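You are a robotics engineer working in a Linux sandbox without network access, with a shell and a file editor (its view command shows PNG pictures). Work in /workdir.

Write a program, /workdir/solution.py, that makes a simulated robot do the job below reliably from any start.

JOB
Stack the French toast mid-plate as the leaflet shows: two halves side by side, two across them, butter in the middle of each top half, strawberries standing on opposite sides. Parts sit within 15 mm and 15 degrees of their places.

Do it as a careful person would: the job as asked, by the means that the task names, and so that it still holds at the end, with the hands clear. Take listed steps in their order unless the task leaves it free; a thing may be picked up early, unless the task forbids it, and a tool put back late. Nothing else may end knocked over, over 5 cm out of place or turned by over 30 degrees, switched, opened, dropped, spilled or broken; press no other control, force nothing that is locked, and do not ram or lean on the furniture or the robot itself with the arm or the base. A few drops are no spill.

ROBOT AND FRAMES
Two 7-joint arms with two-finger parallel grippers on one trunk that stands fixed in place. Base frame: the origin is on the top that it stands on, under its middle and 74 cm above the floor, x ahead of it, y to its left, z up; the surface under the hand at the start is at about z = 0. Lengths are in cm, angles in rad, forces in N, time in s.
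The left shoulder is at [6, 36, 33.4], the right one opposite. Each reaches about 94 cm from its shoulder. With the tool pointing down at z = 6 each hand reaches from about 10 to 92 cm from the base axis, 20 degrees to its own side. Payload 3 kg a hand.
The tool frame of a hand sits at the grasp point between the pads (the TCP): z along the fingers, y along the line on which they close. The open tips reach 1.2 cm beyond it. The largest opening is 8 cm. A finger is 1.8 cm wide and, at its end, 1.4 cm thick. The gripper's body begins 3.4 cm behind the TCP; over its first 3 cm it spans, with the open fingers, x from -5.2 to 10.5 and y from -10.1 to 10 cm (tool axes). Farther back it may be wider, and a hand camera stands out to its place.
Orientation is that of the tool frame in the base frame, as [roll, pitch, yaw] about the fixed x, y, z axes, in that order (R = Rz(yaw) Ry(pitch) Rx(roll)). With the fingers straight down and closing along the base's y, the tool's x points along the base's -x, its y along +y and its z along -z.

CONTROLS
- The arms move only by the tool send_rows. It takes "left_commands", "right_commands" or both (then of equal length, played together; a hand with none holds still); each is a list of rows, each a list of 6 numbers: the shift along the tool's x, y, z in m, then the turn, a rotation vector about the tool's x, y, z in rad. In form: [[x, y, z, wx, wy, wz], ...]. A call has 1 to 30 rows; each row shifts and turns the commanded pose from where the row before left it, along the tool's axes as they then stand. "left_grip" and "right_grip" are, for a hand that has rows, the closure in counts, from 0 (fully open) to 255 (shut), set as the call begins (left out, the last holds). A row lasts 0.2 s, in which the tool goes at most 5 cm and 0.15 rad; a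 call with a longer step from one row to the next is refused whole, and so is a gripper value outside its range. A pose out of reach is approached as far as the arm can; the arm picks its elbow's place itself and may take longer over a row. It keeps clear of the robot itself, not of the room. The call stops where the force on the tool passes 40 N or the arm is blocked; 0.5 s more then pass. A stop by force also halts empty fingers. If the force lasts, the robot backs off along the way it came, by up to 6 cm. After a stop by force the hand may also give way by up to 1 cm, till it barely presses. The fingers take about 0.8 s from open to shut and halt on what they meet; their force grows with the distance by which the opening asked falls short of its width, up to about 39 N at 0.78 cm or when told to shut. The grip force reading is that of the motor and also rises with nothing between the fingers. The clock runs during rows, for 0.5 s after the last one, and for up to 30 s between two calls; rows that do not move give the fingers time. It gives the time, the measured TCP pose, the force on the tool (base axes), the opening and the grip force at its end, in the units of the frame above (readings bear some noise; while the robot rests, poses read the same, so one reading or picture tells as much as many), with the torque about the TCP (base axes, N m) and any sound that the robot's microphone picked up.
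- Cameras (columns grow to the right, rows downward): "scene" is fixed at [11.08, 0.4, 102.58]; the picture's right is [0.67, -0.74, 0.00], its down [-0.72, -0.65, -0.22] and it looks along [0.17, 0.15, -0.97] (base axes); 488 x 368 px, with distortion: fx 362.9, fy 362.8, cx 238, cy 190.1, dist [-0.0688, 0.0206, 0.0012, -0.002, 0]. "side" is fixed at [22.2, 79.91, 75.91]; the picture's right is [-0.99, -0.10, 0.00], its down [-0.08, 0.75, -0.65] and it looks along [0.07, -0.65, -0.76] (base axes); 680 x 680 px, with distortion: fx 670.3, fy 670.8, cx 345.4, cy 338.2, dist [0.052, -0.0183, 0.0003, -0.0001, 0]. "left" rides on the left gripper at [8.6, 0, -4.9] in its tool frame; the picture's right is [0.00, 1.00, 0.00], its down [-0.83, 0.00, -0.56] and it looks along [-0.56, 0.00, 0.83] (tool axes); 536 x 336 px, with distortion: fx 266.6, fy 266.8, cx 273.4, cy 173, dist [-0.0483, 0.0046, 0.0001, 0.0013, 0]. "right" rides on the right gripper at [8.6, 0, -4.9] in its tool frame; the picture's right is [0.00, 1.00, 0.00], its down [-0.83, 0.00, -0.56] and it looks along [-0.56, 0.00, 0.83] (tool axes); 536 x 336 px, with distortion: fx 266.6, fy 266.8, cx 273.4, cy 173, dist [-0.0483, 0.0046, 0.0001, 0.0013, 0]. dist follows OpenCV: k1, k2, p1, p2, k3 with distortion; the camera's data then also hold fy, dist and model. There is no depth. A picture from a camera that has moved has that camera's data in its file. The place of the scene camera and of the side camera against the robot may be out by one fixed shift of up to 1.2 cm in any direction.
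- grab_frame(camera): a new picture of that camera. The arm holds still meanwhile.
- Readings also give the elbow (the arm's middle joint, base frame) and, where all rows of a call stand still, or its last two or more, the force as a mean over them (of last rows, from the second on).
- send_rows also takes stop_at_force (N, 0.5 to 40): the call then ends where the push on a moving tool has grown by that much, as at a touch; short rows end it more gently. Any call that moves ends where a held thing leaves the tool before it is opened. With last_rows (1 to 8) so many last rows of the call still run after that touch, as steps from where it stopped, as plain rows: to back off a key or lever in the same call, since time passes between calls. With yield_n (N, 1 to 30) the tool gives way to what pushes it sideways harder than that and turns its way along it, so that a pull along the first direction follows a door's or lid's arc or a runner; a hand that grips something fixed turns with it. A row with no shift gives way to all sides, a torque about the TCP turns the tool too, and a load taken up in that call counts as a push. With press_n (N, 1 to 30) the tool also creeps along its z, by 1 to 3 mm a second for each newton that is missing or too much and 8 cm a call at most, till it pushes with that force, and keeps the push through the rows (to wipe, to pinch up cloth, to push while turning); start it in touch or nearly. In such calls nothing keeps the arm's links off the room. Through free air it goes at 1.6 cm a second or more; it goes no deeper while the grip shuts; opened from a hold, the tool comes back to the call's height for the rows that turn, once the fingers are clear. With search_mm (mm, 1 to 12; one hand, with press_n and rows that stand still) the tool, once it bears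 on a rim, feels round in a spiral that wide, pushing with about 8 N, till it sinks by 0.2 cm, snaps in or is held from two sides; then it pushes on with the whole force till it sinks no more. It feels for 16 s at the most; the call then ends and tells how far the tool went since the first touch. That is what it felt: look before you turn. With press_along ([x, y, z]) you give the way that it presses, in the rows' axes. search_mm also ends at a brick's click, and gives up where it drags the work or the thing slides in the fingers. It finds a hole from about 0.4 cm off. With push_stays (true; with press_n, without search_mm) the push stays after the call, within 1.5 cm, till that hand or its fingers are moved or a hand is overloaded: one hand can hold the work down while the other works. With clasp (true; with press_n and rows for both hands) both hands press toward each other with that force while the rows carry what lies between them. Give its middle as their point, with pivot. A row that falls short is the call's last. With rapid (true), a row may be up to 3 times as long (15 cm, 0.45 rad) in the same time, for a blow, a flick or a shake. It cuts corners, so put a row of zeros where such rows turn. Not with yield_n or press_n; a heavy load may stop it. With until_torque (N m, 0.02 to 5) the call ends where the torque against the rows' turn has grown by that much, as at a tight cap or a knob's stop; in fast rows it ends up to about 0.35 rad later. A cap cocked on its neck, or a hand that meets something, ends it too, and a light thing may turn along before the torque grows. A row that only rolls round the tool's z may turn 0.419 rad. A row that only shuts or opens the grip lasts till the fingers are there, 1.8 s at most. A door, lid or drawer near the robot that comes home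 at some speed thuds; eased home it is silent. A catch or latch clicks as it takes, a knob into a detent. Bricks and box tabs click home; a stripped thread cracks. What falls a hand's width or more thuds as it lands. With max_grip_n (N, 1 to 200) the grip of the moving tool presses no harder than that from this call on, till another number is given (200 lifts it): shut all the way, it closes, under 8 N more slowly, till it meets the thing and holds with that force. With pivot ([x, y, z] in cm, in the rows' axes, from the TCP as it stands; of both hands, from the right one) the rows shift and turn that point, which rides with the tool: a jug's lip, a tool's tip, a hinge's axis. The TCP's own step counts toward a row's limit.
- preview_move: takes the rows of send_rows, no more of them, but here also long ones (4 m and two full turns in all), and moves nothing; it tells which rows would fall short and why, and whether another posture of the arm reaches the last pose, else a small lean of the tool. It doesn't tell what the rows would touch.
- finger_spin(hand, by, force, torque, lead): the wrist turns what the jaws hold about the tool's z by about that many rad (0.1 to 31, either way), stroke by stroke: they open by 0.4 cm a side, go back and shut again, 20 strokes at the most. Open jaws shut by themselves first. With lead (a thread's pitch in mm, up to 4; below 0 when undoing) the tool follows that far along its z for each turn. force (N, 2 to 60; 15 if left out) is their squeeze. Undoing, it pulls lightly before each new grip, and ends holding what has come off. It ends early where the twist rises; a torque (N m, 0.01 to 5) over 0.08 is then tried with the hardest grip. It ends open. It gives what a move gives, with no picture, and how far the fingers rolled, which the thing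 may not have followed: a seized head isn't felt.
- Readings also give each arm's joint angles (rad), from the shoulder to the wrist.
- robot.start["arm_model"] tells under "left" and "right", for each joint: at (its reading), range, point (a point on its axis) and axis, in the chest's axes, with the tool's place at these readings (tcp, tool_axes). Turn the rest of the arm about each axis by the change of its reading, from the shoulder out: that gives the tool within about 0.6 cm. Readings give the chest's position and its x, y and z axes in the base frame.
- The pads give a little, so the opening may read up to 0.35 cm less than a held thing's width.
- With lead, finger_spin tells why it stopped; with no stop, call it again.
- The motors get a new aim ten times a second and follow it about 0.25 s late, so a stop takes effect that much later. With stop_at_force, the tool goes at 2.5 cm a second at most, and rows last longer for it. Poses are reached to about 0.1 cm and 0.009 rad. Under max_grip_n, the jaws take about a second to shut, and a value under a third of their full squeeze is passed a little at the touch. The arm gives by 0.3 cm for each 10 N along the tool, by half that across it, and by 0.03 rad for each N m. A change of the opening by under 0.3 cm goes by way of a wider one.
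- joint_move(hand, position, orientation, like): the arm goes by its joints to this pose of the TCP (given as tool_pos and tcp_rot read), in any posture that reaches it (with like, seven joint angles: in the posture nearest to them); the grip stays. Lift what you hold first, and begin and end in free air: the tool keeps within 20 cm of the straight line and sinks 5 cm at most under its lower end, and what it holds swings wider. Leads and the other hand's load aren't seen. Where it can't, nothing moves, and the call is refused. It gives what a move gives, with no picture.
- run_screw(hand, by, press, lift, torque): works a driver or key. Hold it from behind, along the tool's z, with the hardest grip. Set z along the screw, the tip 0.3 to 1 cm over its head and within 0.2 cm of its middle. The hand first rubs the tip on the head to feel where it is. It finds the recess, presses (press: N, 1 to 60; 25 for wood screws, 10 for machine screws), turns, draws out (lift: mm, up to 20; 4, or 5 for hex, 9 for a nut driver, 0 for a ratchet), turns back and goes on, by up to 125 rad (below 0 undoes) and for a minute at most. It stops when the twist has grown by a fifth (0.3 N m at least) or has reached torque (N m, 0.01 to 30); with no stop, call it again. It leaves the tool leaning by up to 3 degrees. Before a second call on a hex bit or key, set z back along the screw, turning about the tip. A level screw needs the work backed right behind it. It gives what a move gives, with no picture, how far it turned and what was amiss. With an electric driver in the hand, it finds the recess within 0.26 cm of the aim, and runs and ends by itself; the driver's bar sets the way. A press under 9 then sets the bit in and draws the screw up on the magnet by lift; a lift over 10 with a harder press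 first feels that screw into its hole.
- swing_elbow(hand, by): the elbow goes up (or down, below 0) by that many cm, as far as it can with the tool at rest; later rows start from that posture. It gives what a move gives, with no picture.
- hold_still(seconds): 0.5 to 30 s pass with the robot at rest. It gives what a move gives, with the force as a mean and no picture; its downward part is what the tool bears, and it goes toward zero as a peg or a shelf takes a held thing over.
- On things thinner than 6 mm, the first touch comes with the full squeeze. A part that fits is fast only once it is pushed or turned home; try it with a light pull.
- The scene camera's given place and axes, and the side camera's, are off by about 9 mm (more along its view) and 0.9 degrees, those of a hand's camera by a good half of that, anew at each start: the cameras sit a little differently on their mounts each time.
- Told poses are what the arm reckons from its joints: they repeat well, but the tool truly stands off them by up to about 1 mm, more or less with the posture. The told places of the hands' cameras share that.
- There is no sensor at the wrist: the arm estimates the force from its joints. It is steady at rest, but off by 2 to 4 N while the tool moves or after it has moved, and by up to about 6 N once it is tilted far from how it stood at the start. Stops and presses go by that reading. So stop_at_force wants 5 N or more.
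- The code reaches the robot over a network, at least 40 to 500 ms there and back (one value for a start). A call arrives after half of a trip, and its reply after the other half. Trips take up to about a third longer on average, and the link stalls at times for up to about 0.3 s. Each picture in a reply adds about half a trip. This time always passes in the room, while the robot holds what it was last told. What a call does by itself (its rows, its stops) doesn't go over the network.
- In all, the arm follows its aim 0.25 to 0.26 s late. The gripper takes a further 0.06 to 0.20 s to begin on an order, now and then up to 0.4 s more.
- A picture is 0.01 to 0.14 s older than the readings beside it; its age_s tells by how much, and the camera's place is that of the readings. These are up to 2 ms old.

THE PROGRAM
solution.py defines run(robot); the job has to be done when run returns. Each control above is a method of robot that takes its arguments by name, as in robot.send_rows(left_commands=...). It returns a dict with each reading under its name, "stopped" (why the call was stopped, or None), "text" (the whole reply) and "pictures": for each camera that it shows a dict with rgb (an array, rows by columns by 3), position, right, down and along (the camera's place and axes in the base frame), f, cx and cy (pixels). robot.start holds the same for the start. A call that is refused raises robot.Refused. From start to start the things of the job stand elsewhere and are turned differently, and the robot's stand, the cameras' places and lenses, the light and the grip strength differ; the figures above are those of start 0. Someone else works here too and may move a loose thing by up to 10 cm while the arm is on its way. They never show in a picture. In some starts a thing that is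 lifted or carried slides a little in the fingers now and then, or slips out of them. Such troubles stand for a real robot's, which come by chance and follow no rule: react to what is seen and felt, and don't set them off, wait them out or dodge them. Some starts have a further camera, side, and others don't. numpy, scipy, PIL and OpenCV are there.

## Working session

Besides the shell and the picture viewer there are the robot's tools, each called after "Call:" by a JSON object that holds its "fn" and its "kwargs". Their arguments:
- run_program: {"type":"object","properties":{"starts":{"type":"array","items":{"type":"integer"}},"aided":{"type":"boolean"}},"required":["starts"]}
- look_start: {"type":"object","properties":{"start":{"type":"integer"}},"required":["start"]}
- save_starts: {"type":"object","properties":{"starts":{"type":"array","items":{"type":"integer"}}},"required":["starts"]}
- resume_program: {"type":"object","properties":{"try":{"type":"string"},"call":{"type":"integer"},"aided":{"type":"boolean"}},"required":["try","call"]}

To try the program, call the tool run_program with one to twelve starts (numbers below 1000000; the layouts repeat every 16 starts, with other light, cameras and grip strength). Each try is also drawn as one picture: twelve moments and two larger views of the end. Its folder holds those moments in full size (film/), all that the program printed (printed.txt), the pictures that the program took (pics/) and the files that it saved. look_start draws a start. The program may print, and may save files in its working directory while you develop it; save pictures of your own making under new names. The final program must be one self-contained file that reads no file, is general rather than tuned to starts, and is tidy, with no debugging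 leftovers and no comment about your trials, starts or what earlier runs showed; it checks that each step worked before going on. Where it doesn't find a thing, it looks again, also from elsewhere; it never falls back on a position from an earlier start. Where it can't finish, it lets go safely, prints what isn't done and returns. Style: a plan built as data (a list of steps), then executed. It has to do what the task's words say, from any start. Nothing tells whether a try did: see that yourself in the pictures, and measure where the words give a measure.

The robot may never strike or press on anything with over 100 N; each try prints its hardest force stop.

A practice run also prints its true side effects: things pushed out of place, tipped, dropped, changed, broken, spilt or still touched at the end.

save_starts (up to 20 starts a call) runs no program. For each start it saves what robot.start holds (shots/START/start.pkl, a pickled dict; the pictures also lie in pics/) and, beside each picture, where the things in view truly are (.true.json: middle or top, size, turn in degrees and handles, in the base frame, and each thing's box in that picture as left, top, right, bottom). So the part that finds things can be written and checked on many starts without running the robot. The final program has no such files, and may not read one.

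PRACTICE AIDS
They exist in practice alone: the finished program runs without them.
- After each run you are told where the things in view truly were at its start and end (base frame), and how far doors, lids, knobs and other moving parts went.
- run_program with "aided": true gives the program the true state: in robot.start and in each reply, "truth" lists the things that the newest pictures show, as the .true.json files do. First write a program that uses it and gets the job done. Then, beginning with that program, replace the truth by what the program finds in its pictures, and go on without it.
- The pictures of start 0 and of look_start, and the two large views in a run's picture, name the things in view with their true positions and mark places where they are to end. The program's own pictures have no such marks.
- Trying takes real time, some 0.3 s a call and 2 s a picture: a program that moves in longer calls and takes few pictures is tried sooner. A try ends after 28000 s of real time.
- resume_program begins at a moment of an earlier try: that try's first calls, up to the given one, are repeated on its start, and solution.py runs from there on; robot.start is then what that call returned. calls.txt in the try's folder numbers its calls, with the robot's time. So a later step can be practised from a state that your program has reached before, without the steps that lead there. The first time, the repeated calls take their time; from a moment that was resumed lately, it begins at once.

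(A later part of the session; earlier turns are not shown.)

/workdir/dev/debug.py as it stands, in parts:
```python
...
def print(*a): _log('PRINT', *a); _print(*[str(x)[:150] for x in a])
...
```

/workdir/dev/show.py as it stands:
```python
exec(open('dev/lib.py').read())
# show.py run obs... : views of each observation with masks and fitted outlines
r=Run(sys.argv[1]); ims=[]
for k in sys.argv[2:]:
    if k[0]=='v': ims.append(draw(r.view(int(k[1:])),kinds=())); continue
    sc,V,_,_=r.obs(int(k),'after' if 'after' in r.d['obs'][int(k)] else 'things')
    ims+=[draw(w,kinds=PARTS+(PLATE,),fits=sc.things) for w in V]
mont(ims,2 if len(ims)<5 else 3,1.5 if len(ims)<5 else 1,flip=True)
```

```bash
cd /workdir && cat > dev/lg.sh <<'E'
#!/bin/bash
# lg.sh run_start [pattern to keep calls]
f=$(ls -d /workdir/runs/*$1 | tail -1)/log.txt
grep -v "^   view\|^   #" $f | cut -c1-175
E
chmod +x dev/lg.sh; dev/lg.sh 014_start2 | head -60; dev/lg.sh 014_start10 | sed -n 13,50p
```

```text
STEP look over the table 0 cpu 1 wall 0
  obs 0 NEW plate [31.96 14.63  1.05] yaw -4 tilt 0 d 0.17  ERR [-0.64  0.23 -0.05] dyaw 0 ttilt 0 
  obs 0 NEW pan [34.52 44.17  2.15] yaw -4 tilt 0 d 0.24 
  obs 1 fit pan [35.32 43.66  2.15] yaw -8 tilt 0 d 0.24 moved 0.95
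  obs 1 NEW board [ 26.3  -15.95   0.6 ] yaw -16 tilt 0 d 0.18  ERR [-0.2  -0.15  0.  ] dyaw 0 ttilt 0 
  obs 1 NEW toast  [34.24 37.    1.6 ] yaw 46 tilt 0 d 0.31  ERR [-0.06 -0.1  -0.  ] dyaw 0 ttilt 0 
  obs 1 NEW toast  [42.23 44.94  1.6 ] yaw 44 tilt 0 d 0.26  ERR [ 0.03 -0.06 -0.  ] dyaw 1 ttilt 0 
  obs 1 NEW toast  [36.61 50.71  1.6 ] yaw 47 tilt 0 d 0.23  ERR [ 0.11  0.01 -0.  ] dyaw -0 ttilt 0 
  obs 1 NEW toast  [28.56 42.65  1.6 ] yaw 44 tilt 0 d 0.21  ERR [-0.04 -0.15 -0.  ] dyaw 0 ttilt 0 
  obs 1 NEW butter [15.16  9.65  0.8 ] yaw 22 tilt 0 d 0.13  ERR [-0.04 -0.15  0.  ] dyaw -1 ttilt 0 
  obs 1 NEW butter [13.54 -9.13  0.8 ] yaw 39 tilt 0 d 0.24  ERR [-0.06 -0.13  0.  ] dyaw -0 ttilt 0 
  obs 1 NEW strawb [ 20.32 -17.58   3.  ] yaw 3 tilt 0 d 0.16  ERR [ 0.02 -0.18  0.  ] dyaw 0 ttilt 0 
  obs 1 NEW strawb [ 18.86 -24.77   1.8 ] yaw 7 tilt 0 d 0.17  ERR [-0.04 -0.07  0.  ] dyaw 0 ttilt 0 
STEP set down the near bottom half 0 cpu 11 wall 44
  obs 3 fit toast  [42.11 44.94  1.6 ] yaw 43 tilt 0 d 0.36  ERR [-0.09 -0.06 -0.  ] dyaw 0 ttilt 0 moved 0.12
  obs 3 fit toast  [36.47 50.63  1.6 ] yaw 47 tilt 0 d 0.19  ERR [-0.03 -0.07 -0.  ] dyaw -0 ttilt 0 moved 0.16
  hover False seen 41 unseen 7 bad 0 shift [0.   0.1  0.08] toast  [42.11 44.94  1.6 ] yaw 43 tilt 0 d 0.36  ERR [-0.09 -0.06 -0.  ] dyaw 0 ttilt 0
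  CARRY left toast half [42.11 44.94  1.6 ] y-137 l8 gap 6.6/4.90 -> [28.87 14.28  1.6 ] y-90 l8 tcp [42.05 44.88  2.59] [28.87 14.2   2.67]
  obs 6 fit toast  [28.66 14.29  1.6 ] yaw 89 tilt 0 d 0.16  ERR [-0.14 -0.11  0.  ] dyaw -1 ttilt 0 moved 0.21
STEP set down the far bottom half 0 cpu 20 wall 93
  obs 8 fit toast  [36.47 50.63  1.6 ] yaw 47 tilt 0 d 0.19  ERR [-0.03 -0.07  0.  ] dyaw -0 ttilt 0 moved 0.01
  hover False seen 40 unseen 8 bad 0 shift [-0.04  0.02  0.09] toast  [36.47 50.63  1.6 ] yaw 47 tilt 0 d 0.19  ERR [-0.03 -0.07  0.  ] dyaw -0 ttilt 0
  CARRY left toast half [36.47 50.63  1.6 ] y-133 l0 gap 6.6/4.90 -> [36.17 14.28  1.6 ] y-90 l0 tcp [36.47 50.63  2.2 ] [36.17 14.28  2.28]
  obs 11 fit toast  [35.91 14.37  1.6 ] yaw 90 tilt 0 d 0.26  ERR [-0.19 -0.03  0.  ] dyaw 0 ttilt 0 moved 0.27
STEP push the near bottom half home 0 cpu 26 wall 126
  obs 13 fit toast  [28.66 14.3   1.6 ] yaw 89 tilt 0 d 0.20  ERR [-0.14 -0.1   0.  ] dyaw -1 ttilt 0 moved 0.00
  hover True seen 33 unseen 15 bad 26 shift [ 0.87 -0.11  0.28] toast  [28.66 14.3   1.6 ] yaw 89 tilt 0 d 0.20  ERR [-0.14 -0.1   0.  ] dyaw -1 ttilt 0
  obs 16 DENIED toast  [35.91 14.33  1.6 ] yaw 90 tilt 0 d 0.37  ERR [-0.19 -0.07 -0.  ] dyaw 0 ttilt 0 moved 0.04
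  obs 16 GONE toast  [28.66 14.3   1.6 ] yaw 89 tilt 0 d 0.20  ERR [-0.14 -0.1   0.  ] dyaw -1 ttilt 0
  TROUBLE the toast half is not where it was
PRINT Could not push the near bottom half home: the toast half is not where it was
STEP set down the near bottom half 1 cpu 29 wall 141
  obs 18 fit toast  [34.24 37.03  1.6 ] yaw 46 tilt 0 d 0.15  ERR [-0.06 -0.07 -0.  ] dyaw -0 ttilt 0 moved 0.04
  obs 18 fit toast  [28.54 42.71  1.6 ] yaw 44 tilt 0 d 0.15  ERR [-0.06 -0.09 -0.  ] dyaw 0 ttilt 0 moved 0.06
  obs 18 GONE toast  [35.91 14.33  1.6 ] yaw 90 tilt 0 d 0.37  ERR [-0.19 -0.07 -0.  ] dyaw 0 ttilt 0
  hover False seen 48 unseen 0 bad 0 shift [0.   0.02 0.04] toast  [34.24 37.03  1.6 ] yaw 46 tilt 0 d 0.15  ERR [-0.06 -0.07 -0.  ] dyaw -0 ttilt 0
  CARRY right toast half [34.24 37.03  1.6 ] y46 l0 gap 6.6/4.90 -> [28.87 14.28  1.6 ] y90 l0 tcp [34.24 37.03  2.2 ] [28.87 14.28  2.28]
  TROUBLE the fingers closed on too little
PRINT Could not set down the near bottom half: the fingers closed on too little
STEP set down the near bottom half 2 cpu 35 wall 166
  obs 21 fit toast  [40.11 40.27  1.6 ] yaw 47 tilt 0 d 0.23  ERR [-0.09 -0.13  0.  ] dyaw -1 ttilt 0 moved 6.71
  obs 21 fit toast  [28.53 42.69  1.6 ] yaw 44 tilt 0 d 0.15  ERR [-0.07 -0.11 -0.  ] dyaw 0 ttilt 0 moved 0.02
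  hover False seen 48 unseen 0 bad 0 shift [ 0.03 -0.01  0.08] toast  [28.53 42.69  1.6 ] yaw 44 tilt 0 d 0.15  ERR [-0.07 -0.11 -0.  ] dyaw 0 ttilt 0
  CARRY left toast half [28.53 42.69  1.6 ] y44 l24 gap 6.6/4.90 -> [28.87 14.28  1.6 ] y-90 l24 tcp [28.71 42.86  2.61] [28.87 14.04  2.69]
  TROUBLE stopped in row 7 (left hand): the force on the tool changed by as much as was asked; the commanded pose now lies on the row's line, as far along as the tool got
  TROUBLE stopped in row 5 (left hand): the force on the tool changed by as much as was asked; the commanded pose now lies on the row's line, as far along as the tool got
  obs 24 NEW toast  [35.86 14.25  1.6 ] yaw 90 tilt 0 d 0.46  ERR [-0.24 -0.15 -0.  ] dyaw 0 ttilt 0 
  obs 24 GONE toast  [28.87 14.28  1.6 ] yaw -90 tilt 0 d 0.00  ERR [-0.03 -0.22 -0.  ] dyaw -0 ttilt 0
STEP set down the near bottom half 3 cpu 43 wall 211
  obs 26 fit toast  [40.14 40.28  1.6 ] yaw 48 tilt 0 d 0.13  ERR [-0.06 -0.12  0.  ] dyaw -0 ttilt 0 moved 0.03
  hover False seen 48 unseen 0 bad 0 shift [0.02 0.09 0.08] toast  [40.14 40.28  1.6 ] yaw 48 tilt 0 d 0.13  ERR [-0.06 -0.12  0.  ] dyaw -0 ttilt 0
  CARRY left toast half [40.14 40.28  1.6 ] y-132 l0 gap 6.6/4.90 -> [28.87 14.28  1.6 ] y-90 l0 tcp [40.14 40.28  2.2 ] [28.87 14.28  2.28]
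  TROUBLE stopped in row 21 (left hand): the force on the tool passed its limit at 40 N (the readings are from after the stop); the commanded pose is now the measured one
PRINT Could not set down the near bottom half: stopped in row 21 (left hand): the force on the tool passed its limit at 40 N (the readings are from after the stop); the comman
STEP set down the near bottom half 4 cpu 47 wall 249
  obs 29 fit toast  [40.11 40.28  1.6 ] yaw 48 tilt 0 d 0.14  ERR [ 0.01 -0.12  0.  ] dyaw 1 ttilt 0 moved 0.03
  obs 29 GONE toast  [35.86 14.25  1.6 ] yaw 90 tilt 0 d 0.46  ERR [-0.24 -0.15 -0.  ] dyaw 0 ttilt 0
  hover False seen 48 unseen 0 bad 0 shift [-0.08  0.11  0.06] toast  [40.11 40.28  1.6 ] yaw 48 tilt 0 d 0.14  ERR [ 0.01 -0.12  0.  ] dyaw 1 ttilt 0
  CARRY left toast half [40.11 40.28  1.6 ] y-132 l0 gap 6.6/4.90 -> [28.87 14.28  1.6 ] y-90 l0 tcp [40.11 40.28  2.2 ] [28.87 14.28  2.28]
  TROUBLE stopped in row 21 (left hand): the force on the tool passed its limit at 40 N (the readings are from after the stop); the commanded pose is now the measured one
  obs 1 NEW strawb [13.97 -8.25  1.8 ] yaw 4 tilt 0 d 0.19  ERR [ 0.07 -0.05  0.  ] dyaw 0 ttilt 0 
STEP set down the near bottom half 0 cpu 15 wall 60
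  obs 3 fit toast  [42.21 44.99  1.6 ] yaw 43 tilt 0 d 0.18  ERR [ 0.01 -0.01  0.  ] dyaw 0 ttilt 0 moved 0.17
  obs 3 fit toast  [36.53 50.65  1.6 ] yaw 47 tilt 0 d 0.23  ERR [ 0.03 -0.05 -0.  ] dyaw 1 ttilt 0 moved 0.13
  hover False seen 41 unseen 7 bad 0 shift [-0.06  0.08  0.04] toast  [42.21 44.99  1.6 ] yaw 43 tilt 0 d 0.18  ERR [ 0.01 -0.01  0.  ] dyaw 0 ttilt 0
  CARRY left toast half [42.21 44.99  1.6 ] y-137 l8 gap 6.6/4.90 -> [26.84 12.91  1.6 ] y-90 l8 tcp [42.15 44.94  2.59] [26.84 12.83  2.67]
  TROUBLE stopped in row 8 (left hand): the force on the tool changed by as much as was asked; the commanded pose now lies on the row's line, as far along as the tool got
  TROUBLE stopped in row 3 (left hand): the force on the tool changed by as much as was asked; the commanded pose now lies on the row's line, as far along as the tool got
  obs 6 fit toast  [26.72 12.81  1.6 ] yaw 90 tilt 0 d 0.12  ERR [-0.08  0.01  0.  ] dyaw 0 ttilt 0 moved 0.16
STEP set down the far bottom half 0 cpu 23 wall 109
  obs 8 fit toast  [36.52 50.64  1.6 ] yaw 47 tilt 0 d 0.20  ERR [ 0.02 -0.06 -0.  ] dyaw 1 ttilt 0 moved 0.01
  hover False seen 40 unseen 8 bad 0 shift [-0.07 -0.01  0.03] toast  [36.52 50.64  1.6 ] yaw 47 tilt 0 d 0.20  ERR [ 0.02 -0.06 -0.  ] dyaw 1 ttilt 0
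  CARRY left toast half [36.52 50.64  1.6 ] y-133 l0 gap 6.6/4.90 -> [34.14 12.91  1.6 ] y-90 l0 tcp [36.52 50.64  2.2 ] [34.14 12.91  2.28]
  obs 11 fit toast  [34.09 12.9   1.6 ] yaw 90 tilt 0 d 0.14  ERR [-0.01  0.   -0.  ] dyaw -0 ttilt 0 moved 0.06
STEP push the near bottom half home 0 cpu 29 wall 147
  obs 13 fit toast  [26.75 12.79  1.6 ] yaw 90 tilt 0 d 0.17  ERR [-0.05 -0.01 -0.  ] dyaw 0 ttilt 0 moved 0.04
  hover True seen 33 unseen 15 bad 23 shift [0.66 0.01 0.05] toast  [26.75 12.79  1.6 ] yaw 90 tilt 0 d 0.17  ERR [-0.05 -0.01 -0.  ] dyaw 0 ttilt 0
  obs 16 fit toast  [28.19 12.78  1.6 ] yaw 91 tilt 0 d 0.44  ERR [ 1.39 -0.02  0.  ] dyaw 1 ttilt 0 moved 1.44
  obs 16 GONE toast  [34.09 12.9   1.6 ] yaw 90 tilt 0 d 0.14  ERR [-0.01  0.   -0.  ] dyaw -0 ttilt 0
  TROUBLE the toast half is not where it was
PRINT Could not push the near bottom half home: the toast half is not where it was
STEP set down the far bottom half 1 cpu 32 wall 166
  obs 18 fit toast  [28.67 42.74  1.6 ] yaw 44 tilt 0 d 0.17  ERR [ 0.07 -0.06 -0.  ] dyaw 0 ttilt 0 moved 0.06
  obs 18 fit toast  [34.32 37.05  1.6 ] yaw 46 tilt 0 d 0.14  ERR [ 0.02 -0.05 -0.  ] dyaw -0 ttilt 0 moved 0.04
  TROUBLE no way to get at the part
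PRINT Could not set down the far bottom half: no way to get at the part
STEP set down the far bottom half 2 cpu 50 wall 193
  TROUBLE no way to get at the part
PRINT Could not set down the far bottom half: no way to get at the part
STEP set down the far bottom half 3 cpu 63 wall 208
  TROUBLE no way to get at the part
PRINT Could not set down the far bottom half: no way to get at the part
STEP set down the far bottom half 4 cpu 78 wall 223
  TROUBLE no way to get at the part
PRINT Could not set down the far bottom half: no way to get at the part
STEP set down the far bottom half 5 cpu 90 wall 236
  TROUBLE no way to get at the part
PRINT Could not set down the far bottom half: no way to get at the part
```

```bash
cd /workdir && python3 dev/show.py 014_start2 11 13 16 24 29
```

```text
(no output)
```

View /workdir/t.png

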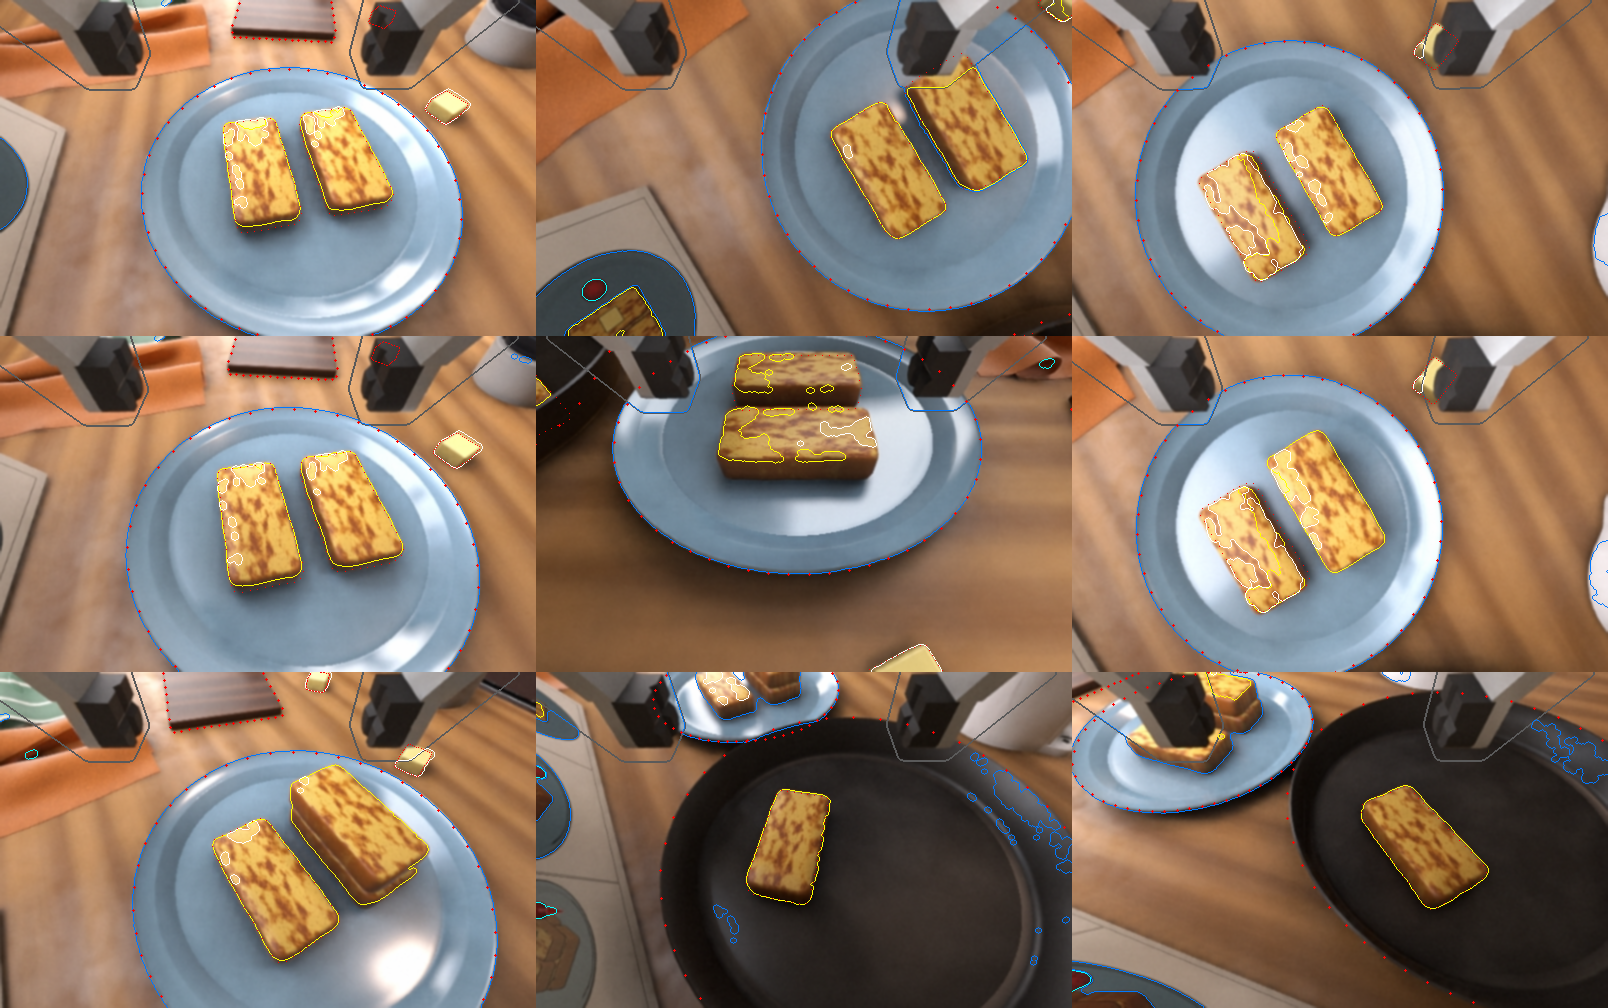

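```bash
cd /workdir && dev/lg.sh 014_start11 | sed -n '14,200p' | cut -c1-150
```

```text
STEP set down the near bottom half 0 cpu 15 wall 59
  obs 3 fit toast  [36.53 40.72  1.6 ] yaw 47 tilt 0 d 0.20  ERR [0.03 0.02 0.  ] dyaw -0 ttilt 0 moved 0.05
  obs 3 fit toast  [42.2  35.06  1.6 ] yaw 43 tilt 0 d 0.18  ERR [-0.    0.06  0.  ] dyaw 0 ttilt 0 moved 0.08
  hover False seen 41 unseen 7 bad 0 shift [-0.09 -0.06  0.08] toast  [42.2  35.06  1.6 ] yaw 43 tilt 0 d 0.18  ERR [-0.    0.06  0.  ] dyaw 0 ttilt 0
  CARRY left toast half [42.2  35.06  1.6 ] y-137 l0 gap 6.6/4.90 -> [29.    3.03  1.6 ] y-90 l0 tcp [42.2  35.06  2.2 ] [29.    3.03  2.28]
  obs 6 fit toast  [28.94  2.95  1.6 ] yaw 90 tilt 0 d 0.24  ERR [-0.06 -0.05 -0.  ] dyaw 0 ttilt 0 moved 0.10
  obs 6 GONE butter [ 22.37 -23.99   2.  ] yaw -27 tilt 0 d 0.34  ERR [-0.13 -0.09  0.  ] dyaw 1 ttilt 0
STEP set down the far bottom half 0 cpu 25 wall 107
  obs 8 fit toast  [34.31 27.14  1.6 ] yaw 46 tilt 0 d 0.13  ERR [ 0.01  0.04 -0.  ] dyaw 0 ttilt 0 moved 0.02
  obs 8 fit toast  [28.62 32.82  1.6 ] yaw 44 tilt 0 d 0.14  ERR [ 0.02  0.02 -0.  ] dyaw 0 ttilt 0 moved 0.04
  hover False seen 48 unseen 0 bad 0 shift [-0.05  0.02  0.12] toast  [34.31 27.14  1.6 ] yaw 46 tilt 0 d 0.13  ERR [ 0.01  0.04 -0.  ] dyaw 0 ttilt 0
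  CARRY left toast half [34.31 27.14  1.6 ] y-134 l8 gap 6.6/4.90 -> [36.3   3.03  1.6 ] y-90 l8 tcp [34.25 27.08  2.59] [36.3   2.94  2.67]
  obs 11 fit toast  [36.28  2.94  1.6 ] yaw 90 tilt 0 d 0.21  ERR [-0.02  0.04  0.  ] dyaw -0 ttilt 0 moved 0.09
  obs 11 NEW butter [ 44.96 -49.86   0.8 ] yaw 99 tilt 0 d 0.43  ERR [ 22.46 -25.96  -1.2 ] dyaw 37 ttilt 0 
STEP push the near bottom half home 0 cpu 33 wall 143
  obs 13 fit toast  [28.99  3.02  1.6 ] yaw 90 tilt 0 d 0.39  ERR [-0.01  0.02 -0.  ] dyaw -0 ttilt 0 moved 0.09
  obs 13 DENIED toast  [36.3   2.96  1.6 ] yaw 90 tilt 0 d 0.40  ERR [ 0.    0.06 -0.  ] dyaw -0 ttilt 0 moved 0.04
  hover False seen 48 unseen 0 bad 0 shift [-0.14  0.01  0.04] toast  [28.99  3.02  1.6 ] yaw 90 tilt 0 d 0.39  ERR [-0.01  0.02 -0.  ] dyaw -0 ttilt 
  PUSH left toast half [28.99  3.02  1.6 ] y180 l0 gap 5.0/0.00 -> [29.95  3.02  1.6 ] y180 l0 tcp [24.82  3.02  2.15] [26.6   3.02  2.15]
  obs 16 fit toast  [29.81  3.01  1.6 ] yaw 90 tilt 0 d 0.23  ERR [-0.09  0.01 -0.  ] dyaw 0 ttilt 0 moved 0.14
STEP push the far bottom half home 0 cpu 37 wall 171
  obs 18 fit toast  [36.24  2.92  1.6 ] yaw 90 tilt 0 d 0.19  ERR [-0.06  0.02  0.  ] dyaw -0 ttilt 0 moved 0.07
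  hover False seen 33 unseen 15 bad 0 shift [-0.09 -0.    0.02] toast  [36.24  2.92  1.6 ] yaw 90 tilt 0 d 0.19  ERR [-0.06  0.02  0.  ] dyaw -0 ttilt
  PUSH left toast half [36.24  2.92  1.6 ] y180 l0 gap 5.0/0.00 -> [35.35  2.92  1.6 ] y180 l0 tcp [40.4   2.92  2.15] [38.7   2.92  2.15]
  obs 21 fit toast  [35.15  2.98  1.6 ] yaw 90 tilt 0 d 0.26  ERR [-0.15 -0.02  0.  ] dyaw -0 ttilt 0 moved 0.21
STEP set down the right top half 0 cpu 41 wall 195
  obs 22 DENIED pan [35.47 33.88  2.15] yaw 4 tilt 0 d 0.38 moved 0.14
  obs 23 fit toast  [36.54 40.72  1.6 ] yaw 46 tilt 0 d 0.17  ERR [0.04 0.02 0.  ] dyaw -1 ttilt 0 moved 0.01
  hover False seen 48 unseen 0 bad 0 shift [-0.01  0.1   0.01] toast  [36.54 40.72  1.6 ] yaw 46 tilt 0 d 0.17  ERR [0.04 0.02 0.  ] dyaw -1 ttilt 0
  CARRY left toast half [36.54 40.72  1.6 ] y46 l8 gap 6.6/4.90 -> [32.65 -0.62  3.8 ] y0 l8 tcp [36.6  40.78  2.59] [32.74 -0.62  4.87]
  obs 25 DENIED board [ 24.87 -24.73   0.6 ] yaw 7 tilt 0 d 0.31  ERR [-0.13 -0.13 -0.  ] dyaw -0 ttilt 0 moved 0.05
  obs 26 fit toast  [32.53 -0.53  3.8 ] yaw -0 tilt 0 d 0.32  ERR [ 0.03 -0.03  0.  ] dyaw -0 ttilt 0 moved 0.15
STEP set down the left top half 0 cpu 48 wall 236
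  obs 28 fit toast  [28.63 32.82  1.6 ] yaw 44 tilt 0 d 0.13  ERR [0.03 0.02 0.  ] dyaw 0 ttilt 0 moved 0.01
  hover False seen 48 unseen 0 bad 0 shift [ 0.04 -0.07  0.1 ] toast  [28.63 32.82  1.6 ] yaw 44 tilt 0 d 0.13  ERR [0.03 0.02 0.  ] dyaw 0 ttilt 0
  CARRY right toast half [28.63 32.82  1.6 ] y-136 l8 gap 6.6/4.90 -> [32.65  6.68  3.8 ] y-180 l8 tcp [28.57 32.76  2.59] [32.57  6.68  4.87]
  obs 31 fit toast  [32.56  6.7   3.8 ] yaw 1 tilt 0 d 0.29  ERR [-0.04  0.    0.  ] dyaw 1 ttilt 0 moved 0.10
STEP push the right top half home 0 cpu 53 wall 283
  obs 33 fit toast  [32.51 -0.55  3.8 ] yaw -0 tilt 0 d 0.35  ERR [ 0.01 -0.05  0.  ] dyaw -0 ttilt 0 moved 0.02
  hover False seen 17 unseen 31 bad 3 shift [-0.03  0.1  -0.08] toast  [32.51 -0.55  3.8 ] yaw -0 tilt 0 d 0.35  ERR [ 0.01 -0.05  0.  ] dyaw -0 ttilt
  PUSH right toast half [32.51 -0.55  3.8 ] y90 l-8 gap 5.0/0.00 -> [32.51  0.33  3.8 ] y90 l-8 tcp [32.51 -4.87  4.46] [32.51 -3.18  4.46]
  obs 36 fit toast  [32.48  0.23  3.8 ] yaw -0 tilt 0 d 0.39  ERR [-0.02 -0.07  0.  ] dyaw -0 ttilt 0 moved 0.10
STEP push the left top half home 0 cpu 57 wall 312
  obs 38 fit toast  [32.55  6.71  3.8 ] yaw 1 tilt 0 d 0.31  ERR [-0.05  0.01  0.  ] dyaw 1 ttilt 0 moved 0.01
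  hover False seen 32 unseen 16 bad 1 shift [-0.03  0.08  0.12] toast  [32.55  6.71  3.8 ] yaw 1 tilt 0 d 0.31  ERR [-0.05  0.01  0.  ] dyaw 1 ttilt 0
  PUSH right toast half [32.55  6.71  3.8 ] y90 l0 gap 5.0/0.00 -> [32.55  5.73  3.8 ] y90 l0 tcp [32.55 10.9   4.35] [32.55  9.08  4.35]
  obs 41 fit toast  [32.54  5.7   3.8 ] yaw -0 tilt 0 d 0.43  ERR [-0.06 -0.    0.  ] dyaw -0 ttilt 0 moved 0.03
STEP lay butter on the right top half 0 cpu 61 wall 337
  obs 42 fit board [ 24.83 -24.75   0.6 ] yaw 7 tilt 0 d 0.35  ERR [-0.17 -0.15  0.  ] dyaw -0 ttilt 0 moved 0.05
  obs 43 fit butter [ 12.9  -13.58   0.8 ] yaw 35 tilt 0 d 0.15  ERR [ 0.    0.02 -0.  ] dyaw -0 ttilt 0 moved 0.04
  obs 43 fit strawb [ 12.77 -21.1    1.8 ] yaw 19 tilt 0 d 0.13  ERR [-0.03 -0.    0.  ] dyaw 0 ttilt 0 moved 0.02
  hover False seen 48 unseen 0 bad 0 shift [-0.02 -0.01  0.05] butter [ 12.9  -13.58   0.8 ] yaw 35 tilt 0 d 0.15  ERR [ 0.    0.02 -0.  ] dyaw -0 tti
  CARRY left butter [ 12.9  -13.58   0.8 ] y-145 l0 gap 4.3/2.60 -> [32.65  0.33  5.7 ] y-180 l0 tcp [ 12.9  -13.58   1.85] [32.65  0.33  6.83]
  obs 46 fit butter [32.55  0.46  5.7 ] yaw 1 tilt 0 d 0.31  ERR [-0.05  0.06  0.  ] dyaw 1 ttilt 0 moved 0.17
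STEP lay butter on the left top half 0 cpu 69 wall 383
  obs 48 NEW butter [ 42.94 -27.61   1.3 ] yaw -18 tilt 90 d 0.47  ERR [20.44 -3.71 -0.7 ] dyaw 10 ttilt 0 
  obs 48 GONE butter [ 44.96 -49.86   0.8 ] yaw 99 tilt 0 d 0.43  ERR [ 22.46 -25.96  -1.2 ] dyaw 37 ttilt 0
STEP lay butter on the left top half 1 cpu 72 wall 397
  obs 50 NEW butter [ 22.31 -23.81   2.  ] yaw 62 tilt 0 d 0.09  ERR [-0.19  0.09 -0.  ] dyaw -0 ttilt 0 
  obs 50 GONE butter [ 42.94 -27.61   1.3 ] yaw -18 tilt 90 d 0.47  ERR [20.44 -3.71 -0.7 ] dyaw 10 ttilt 0
STEP lay butter on the left top half 2 cpu 74 wall 405
  obs 51 fit board [ 24.92 -24.68   0.6 ] yaw 7 tilt 0 d 0.20  ERR [-0.08 -0.08 -0.  ] dyaw -0 ttilt 0 moved 0.11
  obs 52 fit butter [ 22.44 -23.88   2.  ] yaw -28 tilt 0 d 0.18  ERR [-0.06  0.02 -0.  ] dyaw 0 ttilt 0 moved 0.15
  hover False seen 48 unseen 0 bad 0 shift [-0.06 -0.15 -0.09] butter [ 22.44 -23.88   2.  ] yaw -28 tilt 0 d 0.18  ERR [-0.06  0.02 -0.  ] dyaw 0 tti
  CARRY left butter [ 22.44 -23.88   2.  ] y-118 l0 gap 4.3/2.60 -> [32.65  5.73  5.7 ] y-90 l0 tcp [ 22.44 -23.88   3.05] [32.65  5.73  6.83]
  obs 55 fit butter [32.66  5.62  5.7 ] yaw 1 tilt 0 d 0.32  ERR [-0.04 -0.08  0.  ] dyaw 1 ttilt 0 moved 0.11
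STEP stand a strawberry on the right 0 cpu 81 wall 449
  obs 56 fit board [ 24.88 -24.62   0.6 ] yaw 7 tilt 0 d 0.14  ERR [-0.12 -0.02 -0.  ] dyaw -0 ttilt 0 moved 0.07
  obs 57 fit strawb [ 31.02 -20.35   3.  ] yaw 2 tilt 0 d 0.14  ERR [-0.08 -0.05 -0.  ] dyaw 0 ttilt 0 moved 0.06
  hover False seen 48 unseen 0 bad 0 shift [0.02 0.02 0.08] strawb [ 31.02 -20.35   3.  ] yaw 2 tilt 0 d 0.14  ERR [-0.08 -0.05 -0.  ] dyaw 0 ttilt 0
  CARRY left strawberry [ 31.02 -20.35   3.  ] y135 l8 gap 4.9/3.16 -> [32.65 -4.77  2.3 ] y-92 l8 tcp [ 30.96 -20.29   2.79] [32.65 -4.86  2.17]
  obs 60 fit strawb [32.74 -4.88  2.3 ] yaw 179 tilt 0 d 0.21  ERR [0.04 0.02 0.  ] dyaw 0 ttilt 0 moved 0.14
STEP stand a strawberry on the left 0 cpu 89 wall 491
  obs 61 fit board [ 24.82 -24.57   0.6 ] yaw 7 tilt 0 d 0.22  ERR [-0.18  0.03 -0.  ] dyaw -0 ttilt 0 moved 0.08
  obs 62 fit strawb [ 12.77 -21.07   1.8 ] yaw 21 tilt 0 d 0.14  ERR [-0.03  0.03 -0.  ] dyaw 0 ttilt 0 moved 0.03
  hover False seen 48 unseen 0 bad 0 shift [ 0.05  0.05 -0.04] strawb [ 12.77 -21.07   1.8 ] yaw 21 tilt 0 d 0.14  ERR [-0.03  0.03 -0.  ] dyaw 0 ttil
  CARRY left strawberry [ 12.77 -21.07   1.8 ] y15 l16 gap 4.9/3.16 -> [32.65 10.83  2.3 ] y84 l16 tcp [ 12.93 -21.03   1.65] [32.67 10.99  2.23]
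  TROUBLE the left hand fell short
PRINT Could not stand a strawberry on the left: the left hand fell short
STEP stand a strawberry on the left 1 cpu 95 wall 533
  obs 64 fit board [ 24.75 -24.55   0.6 ] yaw 7 tilt 0 d 0.29  ERR [-0.25  0.05  0.  ] dyaw 0 ttilt 0 moved 0.07
  obs 65 fit strawb [ 12.78 -21.08   1.8 ] yaw 33 tilt 0 d 0.15  ERR [-0.12  0.12  0.  ] dyaw 0 ttilt 0 moved 0.01
  hover False seen 48 unseen 0 bad 0 shift [ 0.09 -0.02 -0.05] strawb [ 12.78 -21.08   1.8 ] yaw 33 tilt 0 d 0.15  ERR [-0.12  0.12  0.  ] dyaw 0 ttil
  CARRY left strawberry [ 12.78 -21.08   1.8 ] y15 l16 gap 4.9/3.18 -> [32.65 10.83  2.3 ] y87 l16 tcp [ 12.94 -21.03   1.65] [32.66 10.99  2.23]
  TROUBLE the left hand fell short
  TROUBLE stopped in row 9 (left hand): the force on the tool changed by as much as was asked; the commanded pose now lies on the row's line, as far a
PRINT Could not stand a strawberry on the left: the left hand fell short
STEP stand a strawberry on the left 2 cpu 102 wall 576
  obs 67 fit board [ 24.67 -24.49   0.6 ] yaw 8 tilt 0 d 0.33  ERR [-0.33  0.11  0.  ] dyaw 1 ttilt 0 moved 0.10
  obs 68 fit strawb [ 12.76 -21.11   1.8 ] yaw 11 tilt 0 d 0.17  ERR [-0.04  0.09 -0.  ] dyaw 0 ttilt 0 moved 0.04
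  hover False seen 48 unseen 0 bad 0 shift [-0.02 -0.01 -0.05] strawb [ 12.76 -21.11   1.8 ] yaw 11 tilt 0 d 0.17  ERR [-0.04  0.09 -0.  ] dyaw 0 ttil
  CARRY left strawberry [ 12.76 -21.11   1.8 ] y15 l16 gap 4.9/3.17 -> [32.65 10.83  2.3 ] y94 l16 tcp [ 12.92 -21.07   1.65] [32.64 10.99  2.23]
  TROUBLE the left hand fell short
  TROUBLE stopped in row 9 (left hand): the force on the tool changed by as much as was asked; the commanded pose now lies on the row's line, as far a
PRINT Could not stand a strawberry on the left: the left hand fell short
STEP stand a strawberry on the left 3 cpu 107 wall 621
  obs 70 fit board [ 24.68 -24.5    0.6 ] yaw 7 tilt 0 d 0.31  ERR [-0.32  0.1  -0.  ] dyaw 0 ttilt 0 moved 0.01
  obs 71 fit strawb [ 12.66 -21.15   1.8 ] yaw 12 tilt 0 d 0.19  ERR [ 0.16  0.05 -0.  ] dyaw 0 ttilt 0 moved 0.11
  TROUBLE no clear way for the left hand
  TROUBLE no clear way for the left hand
  TROUBLE no clear way for the left hand
  hover False seen 48 unseen 0 bad 0 shift [-0.09  0.01 -0.07] strawb [ 12.66 -21.15   1.8 ] yaw 12 tilt 0 d 0.19  ERR [ 0.16  0.05 -0.  ] dyaw 0 ttil
  CARRY left strawberry [ 12.66 -21.15   1.8 ] y15 l16 gap 4.9/3.18 -> [32.65 10.83  2.3 ] y93 l16 tcp [ 12.82 -21.11   1.65] [32.65 10.99  2.23]
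  obs 74 DENIED butter [32.61  0.42  5.7 ] yaw 2 tilt 0 d 0.49  ERR [0.01 0.02 0.  ] dyaw 2 ttilt 0 moved 0.07
  obs 74 fit strawb [32.83 10.57  2.3 ] yaw 86 tilt 0 d 0.21  ERR [ 0.03 -0.03 -0.  ] dyaw 0 ttilt 0 moved 0.31
STEP check the finished plate 0 cpu 116 wall 669
  obs 75 fit plate [32.64  3.03  1.05] yaw -1 tilt 0 d 0.04  ERR [-0.06  0.03 -0.05] dyaw 0 ttilt 0 moved 0.01
  obs 76 fit butter [32.62  0.43  5.7 ] yaw 4 tilt 0 d 0.43  ERR [0.02 0.03 0.  ] dyaw 4 ttilt 0 moved 0.01
  obs 76 fit butter [32.69  5.63  5.7 ] yaw -0 tilt 0 d 0.26  ERR [-0.01 -0.07  0.  ] dyaw -0 ttilt 0 moved 0.04
  obs 76 fit strawb [32.72 -4.89  2.3 ] yaw -133 tilt 0 d 0.18  ERR [0.02 0.01 0.  ] dyaw 0 ttilt 0 moved 0.02
  obs 76 fit strawb [32.82 10.58  2.3 ] yaw 6 tilt 0 d 0.16  ERR [ 0.02 -0.02  0.  ] dyaw 0 ttilt 0 moved 0.01
STEP None 0 cpu 121 wall 679
END plate [32.64  3.03  1.05] yaw -1 tilt 0 d 0.04  ERR [-0.06  0.03 -0.05] dyaw 0 ttilt 0
END pan [35.47 33.88  2.15] yaw 4 tilt 0 d 0.38
END board [ 24.68 -24.5    0.6 ] yaw 7 tilt 0 d 0.31  ERR [-0.32  0.1  -0.  ] dyaw 0 ttilt 0
END toast  [29.81  3.01  1.6 ] yaw 90 tilt 0 d 0.23  ERR [-0.09  0.01 -0.  ] dyaw 0 ttilt 0
END toast  [35.15  2.98  1.6 ] yaw 90 tilt 0 d 0.26  ERR [-0.15 -0.02  0.  ] dyaw -0 ttilt 0
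END toast  [32.48  0.23  3.8 ] yaw -0 tilt 0 d 0.39  ERR [-0.02 -0.07  0.  ] dyaw -0 ttilt 0
END toast  [32.54  5.7   3.8 ] yaw -0 tilt 0 d 0.43  ERR [-0.06 -0.    0.  ] dyaw -0 ttilt 0
END butter [32.62  0.43  5.7 ] yaw 4 tilt 0 d 0.43  ERR [0.02 0.03 0.  ] dyaw 4 ttilt 0
END butter [32.69  5.63  5.7 ] yaw -0 tilt 0 d 0.26  ERR [-0.01 -0.07  0.  ] dyaw -0 ttilt 0
END strawb [32.72 -4.89  2.3 ] yaw -133 tilt 0 d 0.18  ERR [0.02 0.01 0.  ] dyaw 0 ttilt 0
END strawb [32.82 10.58  2.3 ] yaw 6 tilt 0 d 0.16  ERR [ 0.02 -0.02  0.  ] dyaw 0 ttilt 0
END cpu 121 wall 685 calls 499 pics 85
```

```bash
cd /workdir && grep -A14 "CARRY" runs/014_start10/log.txt | head -16 | cut -c1-170; echo; grep -B4 -A1 "fell short" runs/014_start11/log.txt | head -24 | cut -c1-200; echo; grep -A3 "CARRY" runs/014_start*/log.txt -h | grep grip | cut -c1-150 | awk '{print $7,$8,$(NF-3),$(NF-2),$(NF-1),$NF}' | tr '\n' ';'
```

```text
  CARRY left toast half [42.21 44.99  1.6 ] y-137 l8 gap 6.6/4.90 -> [26.84 12.91  1.6 ] y-90 l8 tcp [42.15 44.94  2.59] [26.84 12.83  2.67]
   # 52 t110 send_ l 1 {'left_grip': 102} [42.11 44.9   2.47] y-137 l8 F [ 1.4 -1.5  2.2] gap 4.75 sq 4.9 
   # 53 t111 send_ l 1 {'left_grip': 255} [42.11 44.9   2.47] y-137 l8 F [ 1.4 -1.8  1.4] gap 4.78 sq 3.0 
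   # 54 t118 send_ l 30  [26.8  12.75  5.14] y-90 l8 F [ 2.2 -1.1  1.3] gap 4.78 sq 2.4 
   # 55 t119 send_ l 1  [26.74 12.77  3.88] y-90 l8 F [ 1.6 -1.2  1.3] gap 4.78 sq 2.5 
   # 56 t121 send_ l 9 {'stop_at_force': 5.5} [26.72 12.72  3.06] y-90 l8 F [ 1.  -2.3  1. ] gap 4.78 sq 3.0 STOP stopped in row 8 (left hand): the force on the tool chan
  TROUBLE stopped in row 8 (left hand): the force on the tool changed by as much as was asked; the commanded pose now lies on the row's line, as far along as the tool got
   # 57 t123 send_ l 3 {'stop_at_force': 5.5} [26.79 12.77  2.9 ] y-90 l8 F [-0.4 -2.1  1.5] gap 4.78 sq 3.0 STOP stopped in row 3 (left hand): the force on the tool chan
  TROUBLE stopped in row 3 (left hand): the force on the tool changed by as much as was asked; the commanded pose now lies on the row's line, as far along as the tool got
   # 58 t124 send_ l 1 {'left_grip': 84} [26.77 12.76  2.95] y-90 l8 F [ 1.3 -1.6  1.3] gap 5.38 sq 0.1 
   # 59 t126 send_ l 4  [26.79 12.83  5.42] y-90 l8 F [ 1.2 -1.8  0.1] gap 5.38 sq 0.2 
   # 60 t128 send_ l 3  [28.09 11.31 10.47] y-90 l8 F [ 0.2 -1.6 -0.1] gap 5.38 sq 0.2 
   # 62 t130 send_ l 4  [26.88 12.87 16.45] y-100 l17 F [ 1.3 -2.7 -0.7] gap 5.38 sq 0.0 
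   # 63 t131 send_ l 1 {'left_grip': 0} [26.88 12.87 16.44] y-100 l17 F [ 0.6 -2.3  0. ] gap 7.97 sq 0.1 
   view 13 left call 64
--

   # 373 t682 send_ l 9 {'stop_at_force': 7} [ 13.06 -21.02   1.66] y16 l17 F [-1.4  1.8  2.9] gap 4.79 sq 0.0 
  CARRY left strawberry [ 12.77 -21.07   1.8 ] y15 l16 gap 4.9/3.16 -> [32.65 10.83  2.3 ] y84 l16 tcp [ 12.93 -21.03   1.65] [32.67 10.99  2.23]
   # 374 t684 send_ l 1 {'left_grip': 255} [ 13.06 -21.01   1.66] y16 l17 F [-1.3  1.6  2.7] gap 3.11 sq 2.9 
   # 375 t690 send_ l 28  [32.2  11.39  3.11] y85 l17 F [-1.8 -1.3  0.4] gap 3.11 sq 3.1 
  TROUBLE the left hand fell short
   # 376 t697 send_ l 30  [ 16.79 -15.15  11.02] y28 l16 F [-0.9  0.8 -0.3] gap 3.11 sq 2.7 
   # 377 t701 send_ l 13  [ 13.09 -21.16   3.  ] y15 l16 F [-1.  -0.8  2.5] gap 3.11 sq 3.2 
   # 378 t703 send_ l 9 {'stop_at_force': 5.5} [ 13.1  -21.12   1.71] y15 l16 F [-0.9  0.   2.1] gap 3.11 sq 3.3 
   # 379 t705 send_ l 1 {'left_grip': 137} [ 13.09 -21.11   1.71] y15 l16 F [-0.9  0.2  2.5] gap 3.71 sq 0.2 
PRINT Could not stand a strawberry on the left: the left hand fell short
   # 380 t706 send_ l 4  [ 13.06 -21.13   4.18] y15 l16 F [-1.5  0.8  1.2] gap 3.71 sq 0.1 
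--
   # 401 t738 send_ l 9 {'stop_at_force': 7} [ 13.23 -21.18   1.74] y16 l17 F [-0.7 -1.1  2.1] gap 4.97 sq 0.0 
  CARRY left strawberry [ 12.78 -21.08   1.8 ] y15 l16 gap 4.9/3.18 -> [32.65 10.83  2.3 ] y87 l16 tcp [ 12.94 -21.03   1.65] [32.66 10.99  2.23]
   # 402 t741 send_ l 1 {'left_grip': 255} [ 13.23 -21.18   1.74] y16 l17 F [-0.6 -1.2  1.7] gap 3.08 sq 4.6 
   # 403 t747 send_ l 28  [32.16 11.37  3.13] y88 l17 F [-1.5  0.2  0.5] gap 3.08 sq 4.5 
  TROUBLE the left hand fell short
   # 404 t754 send_ l 30  [ 16.79 -15.11  10.99] y29 l16 F [-0.5 -1.1  0.1] gap 3.08 sq 4.7 
   # 405 t758 send_ l 13  [ 13.12 -21.14   2.94] y15 l16 F [-0.6  1.4  0.3] gap 3.08 sq 4.1 
   # 406 t760 send_ l 9 {'stop_at_force': 5.5} [ 13.11 -21.12   1.74] y15 l16 F [0.3 0.5 2.4] gap 3.08 sq 4.6 STOP stopped in row 9 (left hand): the force on the tool changed by as much as was asked; 
  TROUBLE stopped in row 9 (left hand): the force on the tool changed by as much as was asked; the commanded pose now lies on the row's line, as far along as the tool got
   # 407 t762 send_ l 1 {'left_grip': 138} [ 13.12 -21.12   1.74] y15 l16 F [0.3 0.3 2.3] gap 3.67 sq 0.1 
PRINT Could not stand a strawberry on the left: the left hand fell short
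   # 408 t763 send_ l 4  [ 13.12 -21.09   4.18] y15 l16 F [-1.8 -1.4  0.3] gap 3.67 sq 0.0 

{'left_grip': 102} gap 4.75 sq 4.9;{'left_grip': 255} gap 4.78 sq 3.0;{'left_grip': 102} gap 4.85 sq 2.5;{'left_grip': 255} gap 4.75 sq 4.1;{'left_grip': 102} gap 4.97 sq 0.0;{'left_grip': 255} gap 4.79 sq 3.3;{'left_grip': 102} gap 4.9 sq 0.1;{'left_grip': 255} gap 4.76 sq 3.3;{'left_grip': 102} gap 4.87 sq 2.9;{'left_grip': 255} gap 4.79 sq 2.9;{'right_grip': 102} gap 4.76 sq 4.0;{'right_grip': 255} gap 4.72 sq 4.0;{'left_grip': 175} gap 2.48 sq 4.5;{'left_grip': 255} gap 2.38 sq 5.5;{'left_grip': 175} gap 2.48 sq 4.5;{'left_grip': 255} gap 2.45 sq 4.9;{'left_grip': 255} gap 3.08 sq 4.3;{'left_grip': 255} gap 3.11 sq 2.9;{'left_grip': 255} gap 3.08 sq 4.6;{'left_grip': 255} gap 3.08 sq 5.8;{'left_grip': 255} gap 3.11 sq 3.4;{'left_grip': 102} gap 4.72 sq 11.2;{'left_grip': 255} gap 4.72 sq 5.2;{'left_grip': 102} gap 4.88 sq 2.6;{'left_grip': 255} gap 4.88 sq 2.6;{'right_grip': 102} gap 4.95 sq 0.0;{'right_grip': 255} gap 0.0 sq 6.6;{'left_grip': 102} gap 4.95 sq 0.1;{'left_grip': 255} gap 4.8 sq 2.7;{'left_grip': 102} gap 4.88 sq 1.9;{'left_grip': 255} gap 4.8 sq 2.4;{'left_grip': 102} gap 4.84 sq 2.4;{'left_grip': 255} gap 4.8 sq 2.9;{'left_grip': 102} gap 4.91 sq 0.0;{'left_grip': 255} gap 4.76 sq 3.2;{'left_grip': 102} gap 4.84 sq 1.2;{'left_grip': 255} gap 4.72 sq 4.3;{'left_grip': 102} gap 4.95 sq 0.0;{'left_grip': 255} gap 4.8 sq 2.4;{'left_grip': 102} gap 4.8 sq 4.4;{'left_grip': 255} gap 4.72 sq 4.8;{'left_grip': 102} hand): the held t;{'left_grip': 255} gap 4.64 sq 2.1;{'left_grip': 102} gap 4.92 sq 0.1;{'left_grip': 255} gap 4.72 sq 4.2;{'left_grip': 102} gap 4.76 sq 4.7;{'left_grip': 255} gap 4.72 sq 4.7;{'left_grip': 102} gap 4.76 sq 5.1;{'left_grip': 255} gap 4.72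 sq 4.7;{'left_grip': 102} gap 4.8 sq 2.1;{'left_grip': 255} gap 4.8 sq 2.7;{'left_grip': 102} gap 4.92 sq 0.0;{'left_grip': 255} gap 4.72 sq 4.7;
```

```bash
cd /workdir && python3 dev/show.py 014_start11 6 46 55 74 76 && python3 - <<'P'
import glob
print(open(sorted(glob.glob('/workdir/runs/014_start11/calls.txt'))[0]).read()[:1500])
P
```

```text
1 1.3 s send_rows
2 3.0 s send_rows
3 3.3 s preview_move
4 7.8 s send_rows
5 8.1 s preview_move
6 10.1 s send_rows
7 10.5 s grab_frame
8 11.0 s preview_move
9 13.8 s send_rows
10 14.1 s grab_frame
11 14.6 s preview_move
12 18.6 s send_rows
13 19.0 s preview_move
14 22.8 s send_rows
15 23.2 s grab_frame
16 23.8 s preview_move
17 26.8 s send_rows
18 27.1 s grab_frame
19 28.2 s preview_move
20 32.4 s send_rows
21 32.8 s grab_frame
22 33.5 s preview_move
23 36.5 s send_rows
24 36.8 s grab_frame
25 37.5 s preview_move
26 41.0 s send_rows
27 41.4 s grab_frame
28 42.7 s preview_move
29 49.5 s send_rows
30 52.1 s send_rows
31 52.5 s preview_move
32 57.1 s send_rows
33 57.5 s grab_frame
34 58.2 s preview_move
35 61.2 s send_rows
36 61.6 s grab_frame
37 62.3 s preview_move
38 65.8 s send_rows
39 66.1 s grab_frame
40 81.5 s preview_move
41 85.6 s send_rows
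42 85.9 s grab_frame
43 86.8 s preview_move
44 89.8 s send_rows
45 90.1 s grab_frame
46 93.8 s preview_move
47 96.2 s send_rows
48 96.6 s preview_move
49 97.0 s grab_frame
50 99.0 s send_rows
51 100.5 s send_rows
52 103.1 s send_rows
53 105.1 s send_rows
54 106.6 s send_rows
55 112.0 s send_rows
56 114.7 s send_rows
57 115.9 s send_rows
58 117.5 s send_rows
59 118.9 s send_rows
60 119.6 s preview_move
61 121.4 s send_rows
62 123.1 s send_rows
63 123.4 s grab_frame
64 124.3 s preview_move
65 126.7 s send_rows
66 127.0 s grab_frame
67 131.7 s preview_move
68 134.3 s send_rows
69 134.7 s grab_frame
70 135.5 s preview_move
71 137.7 s send
```

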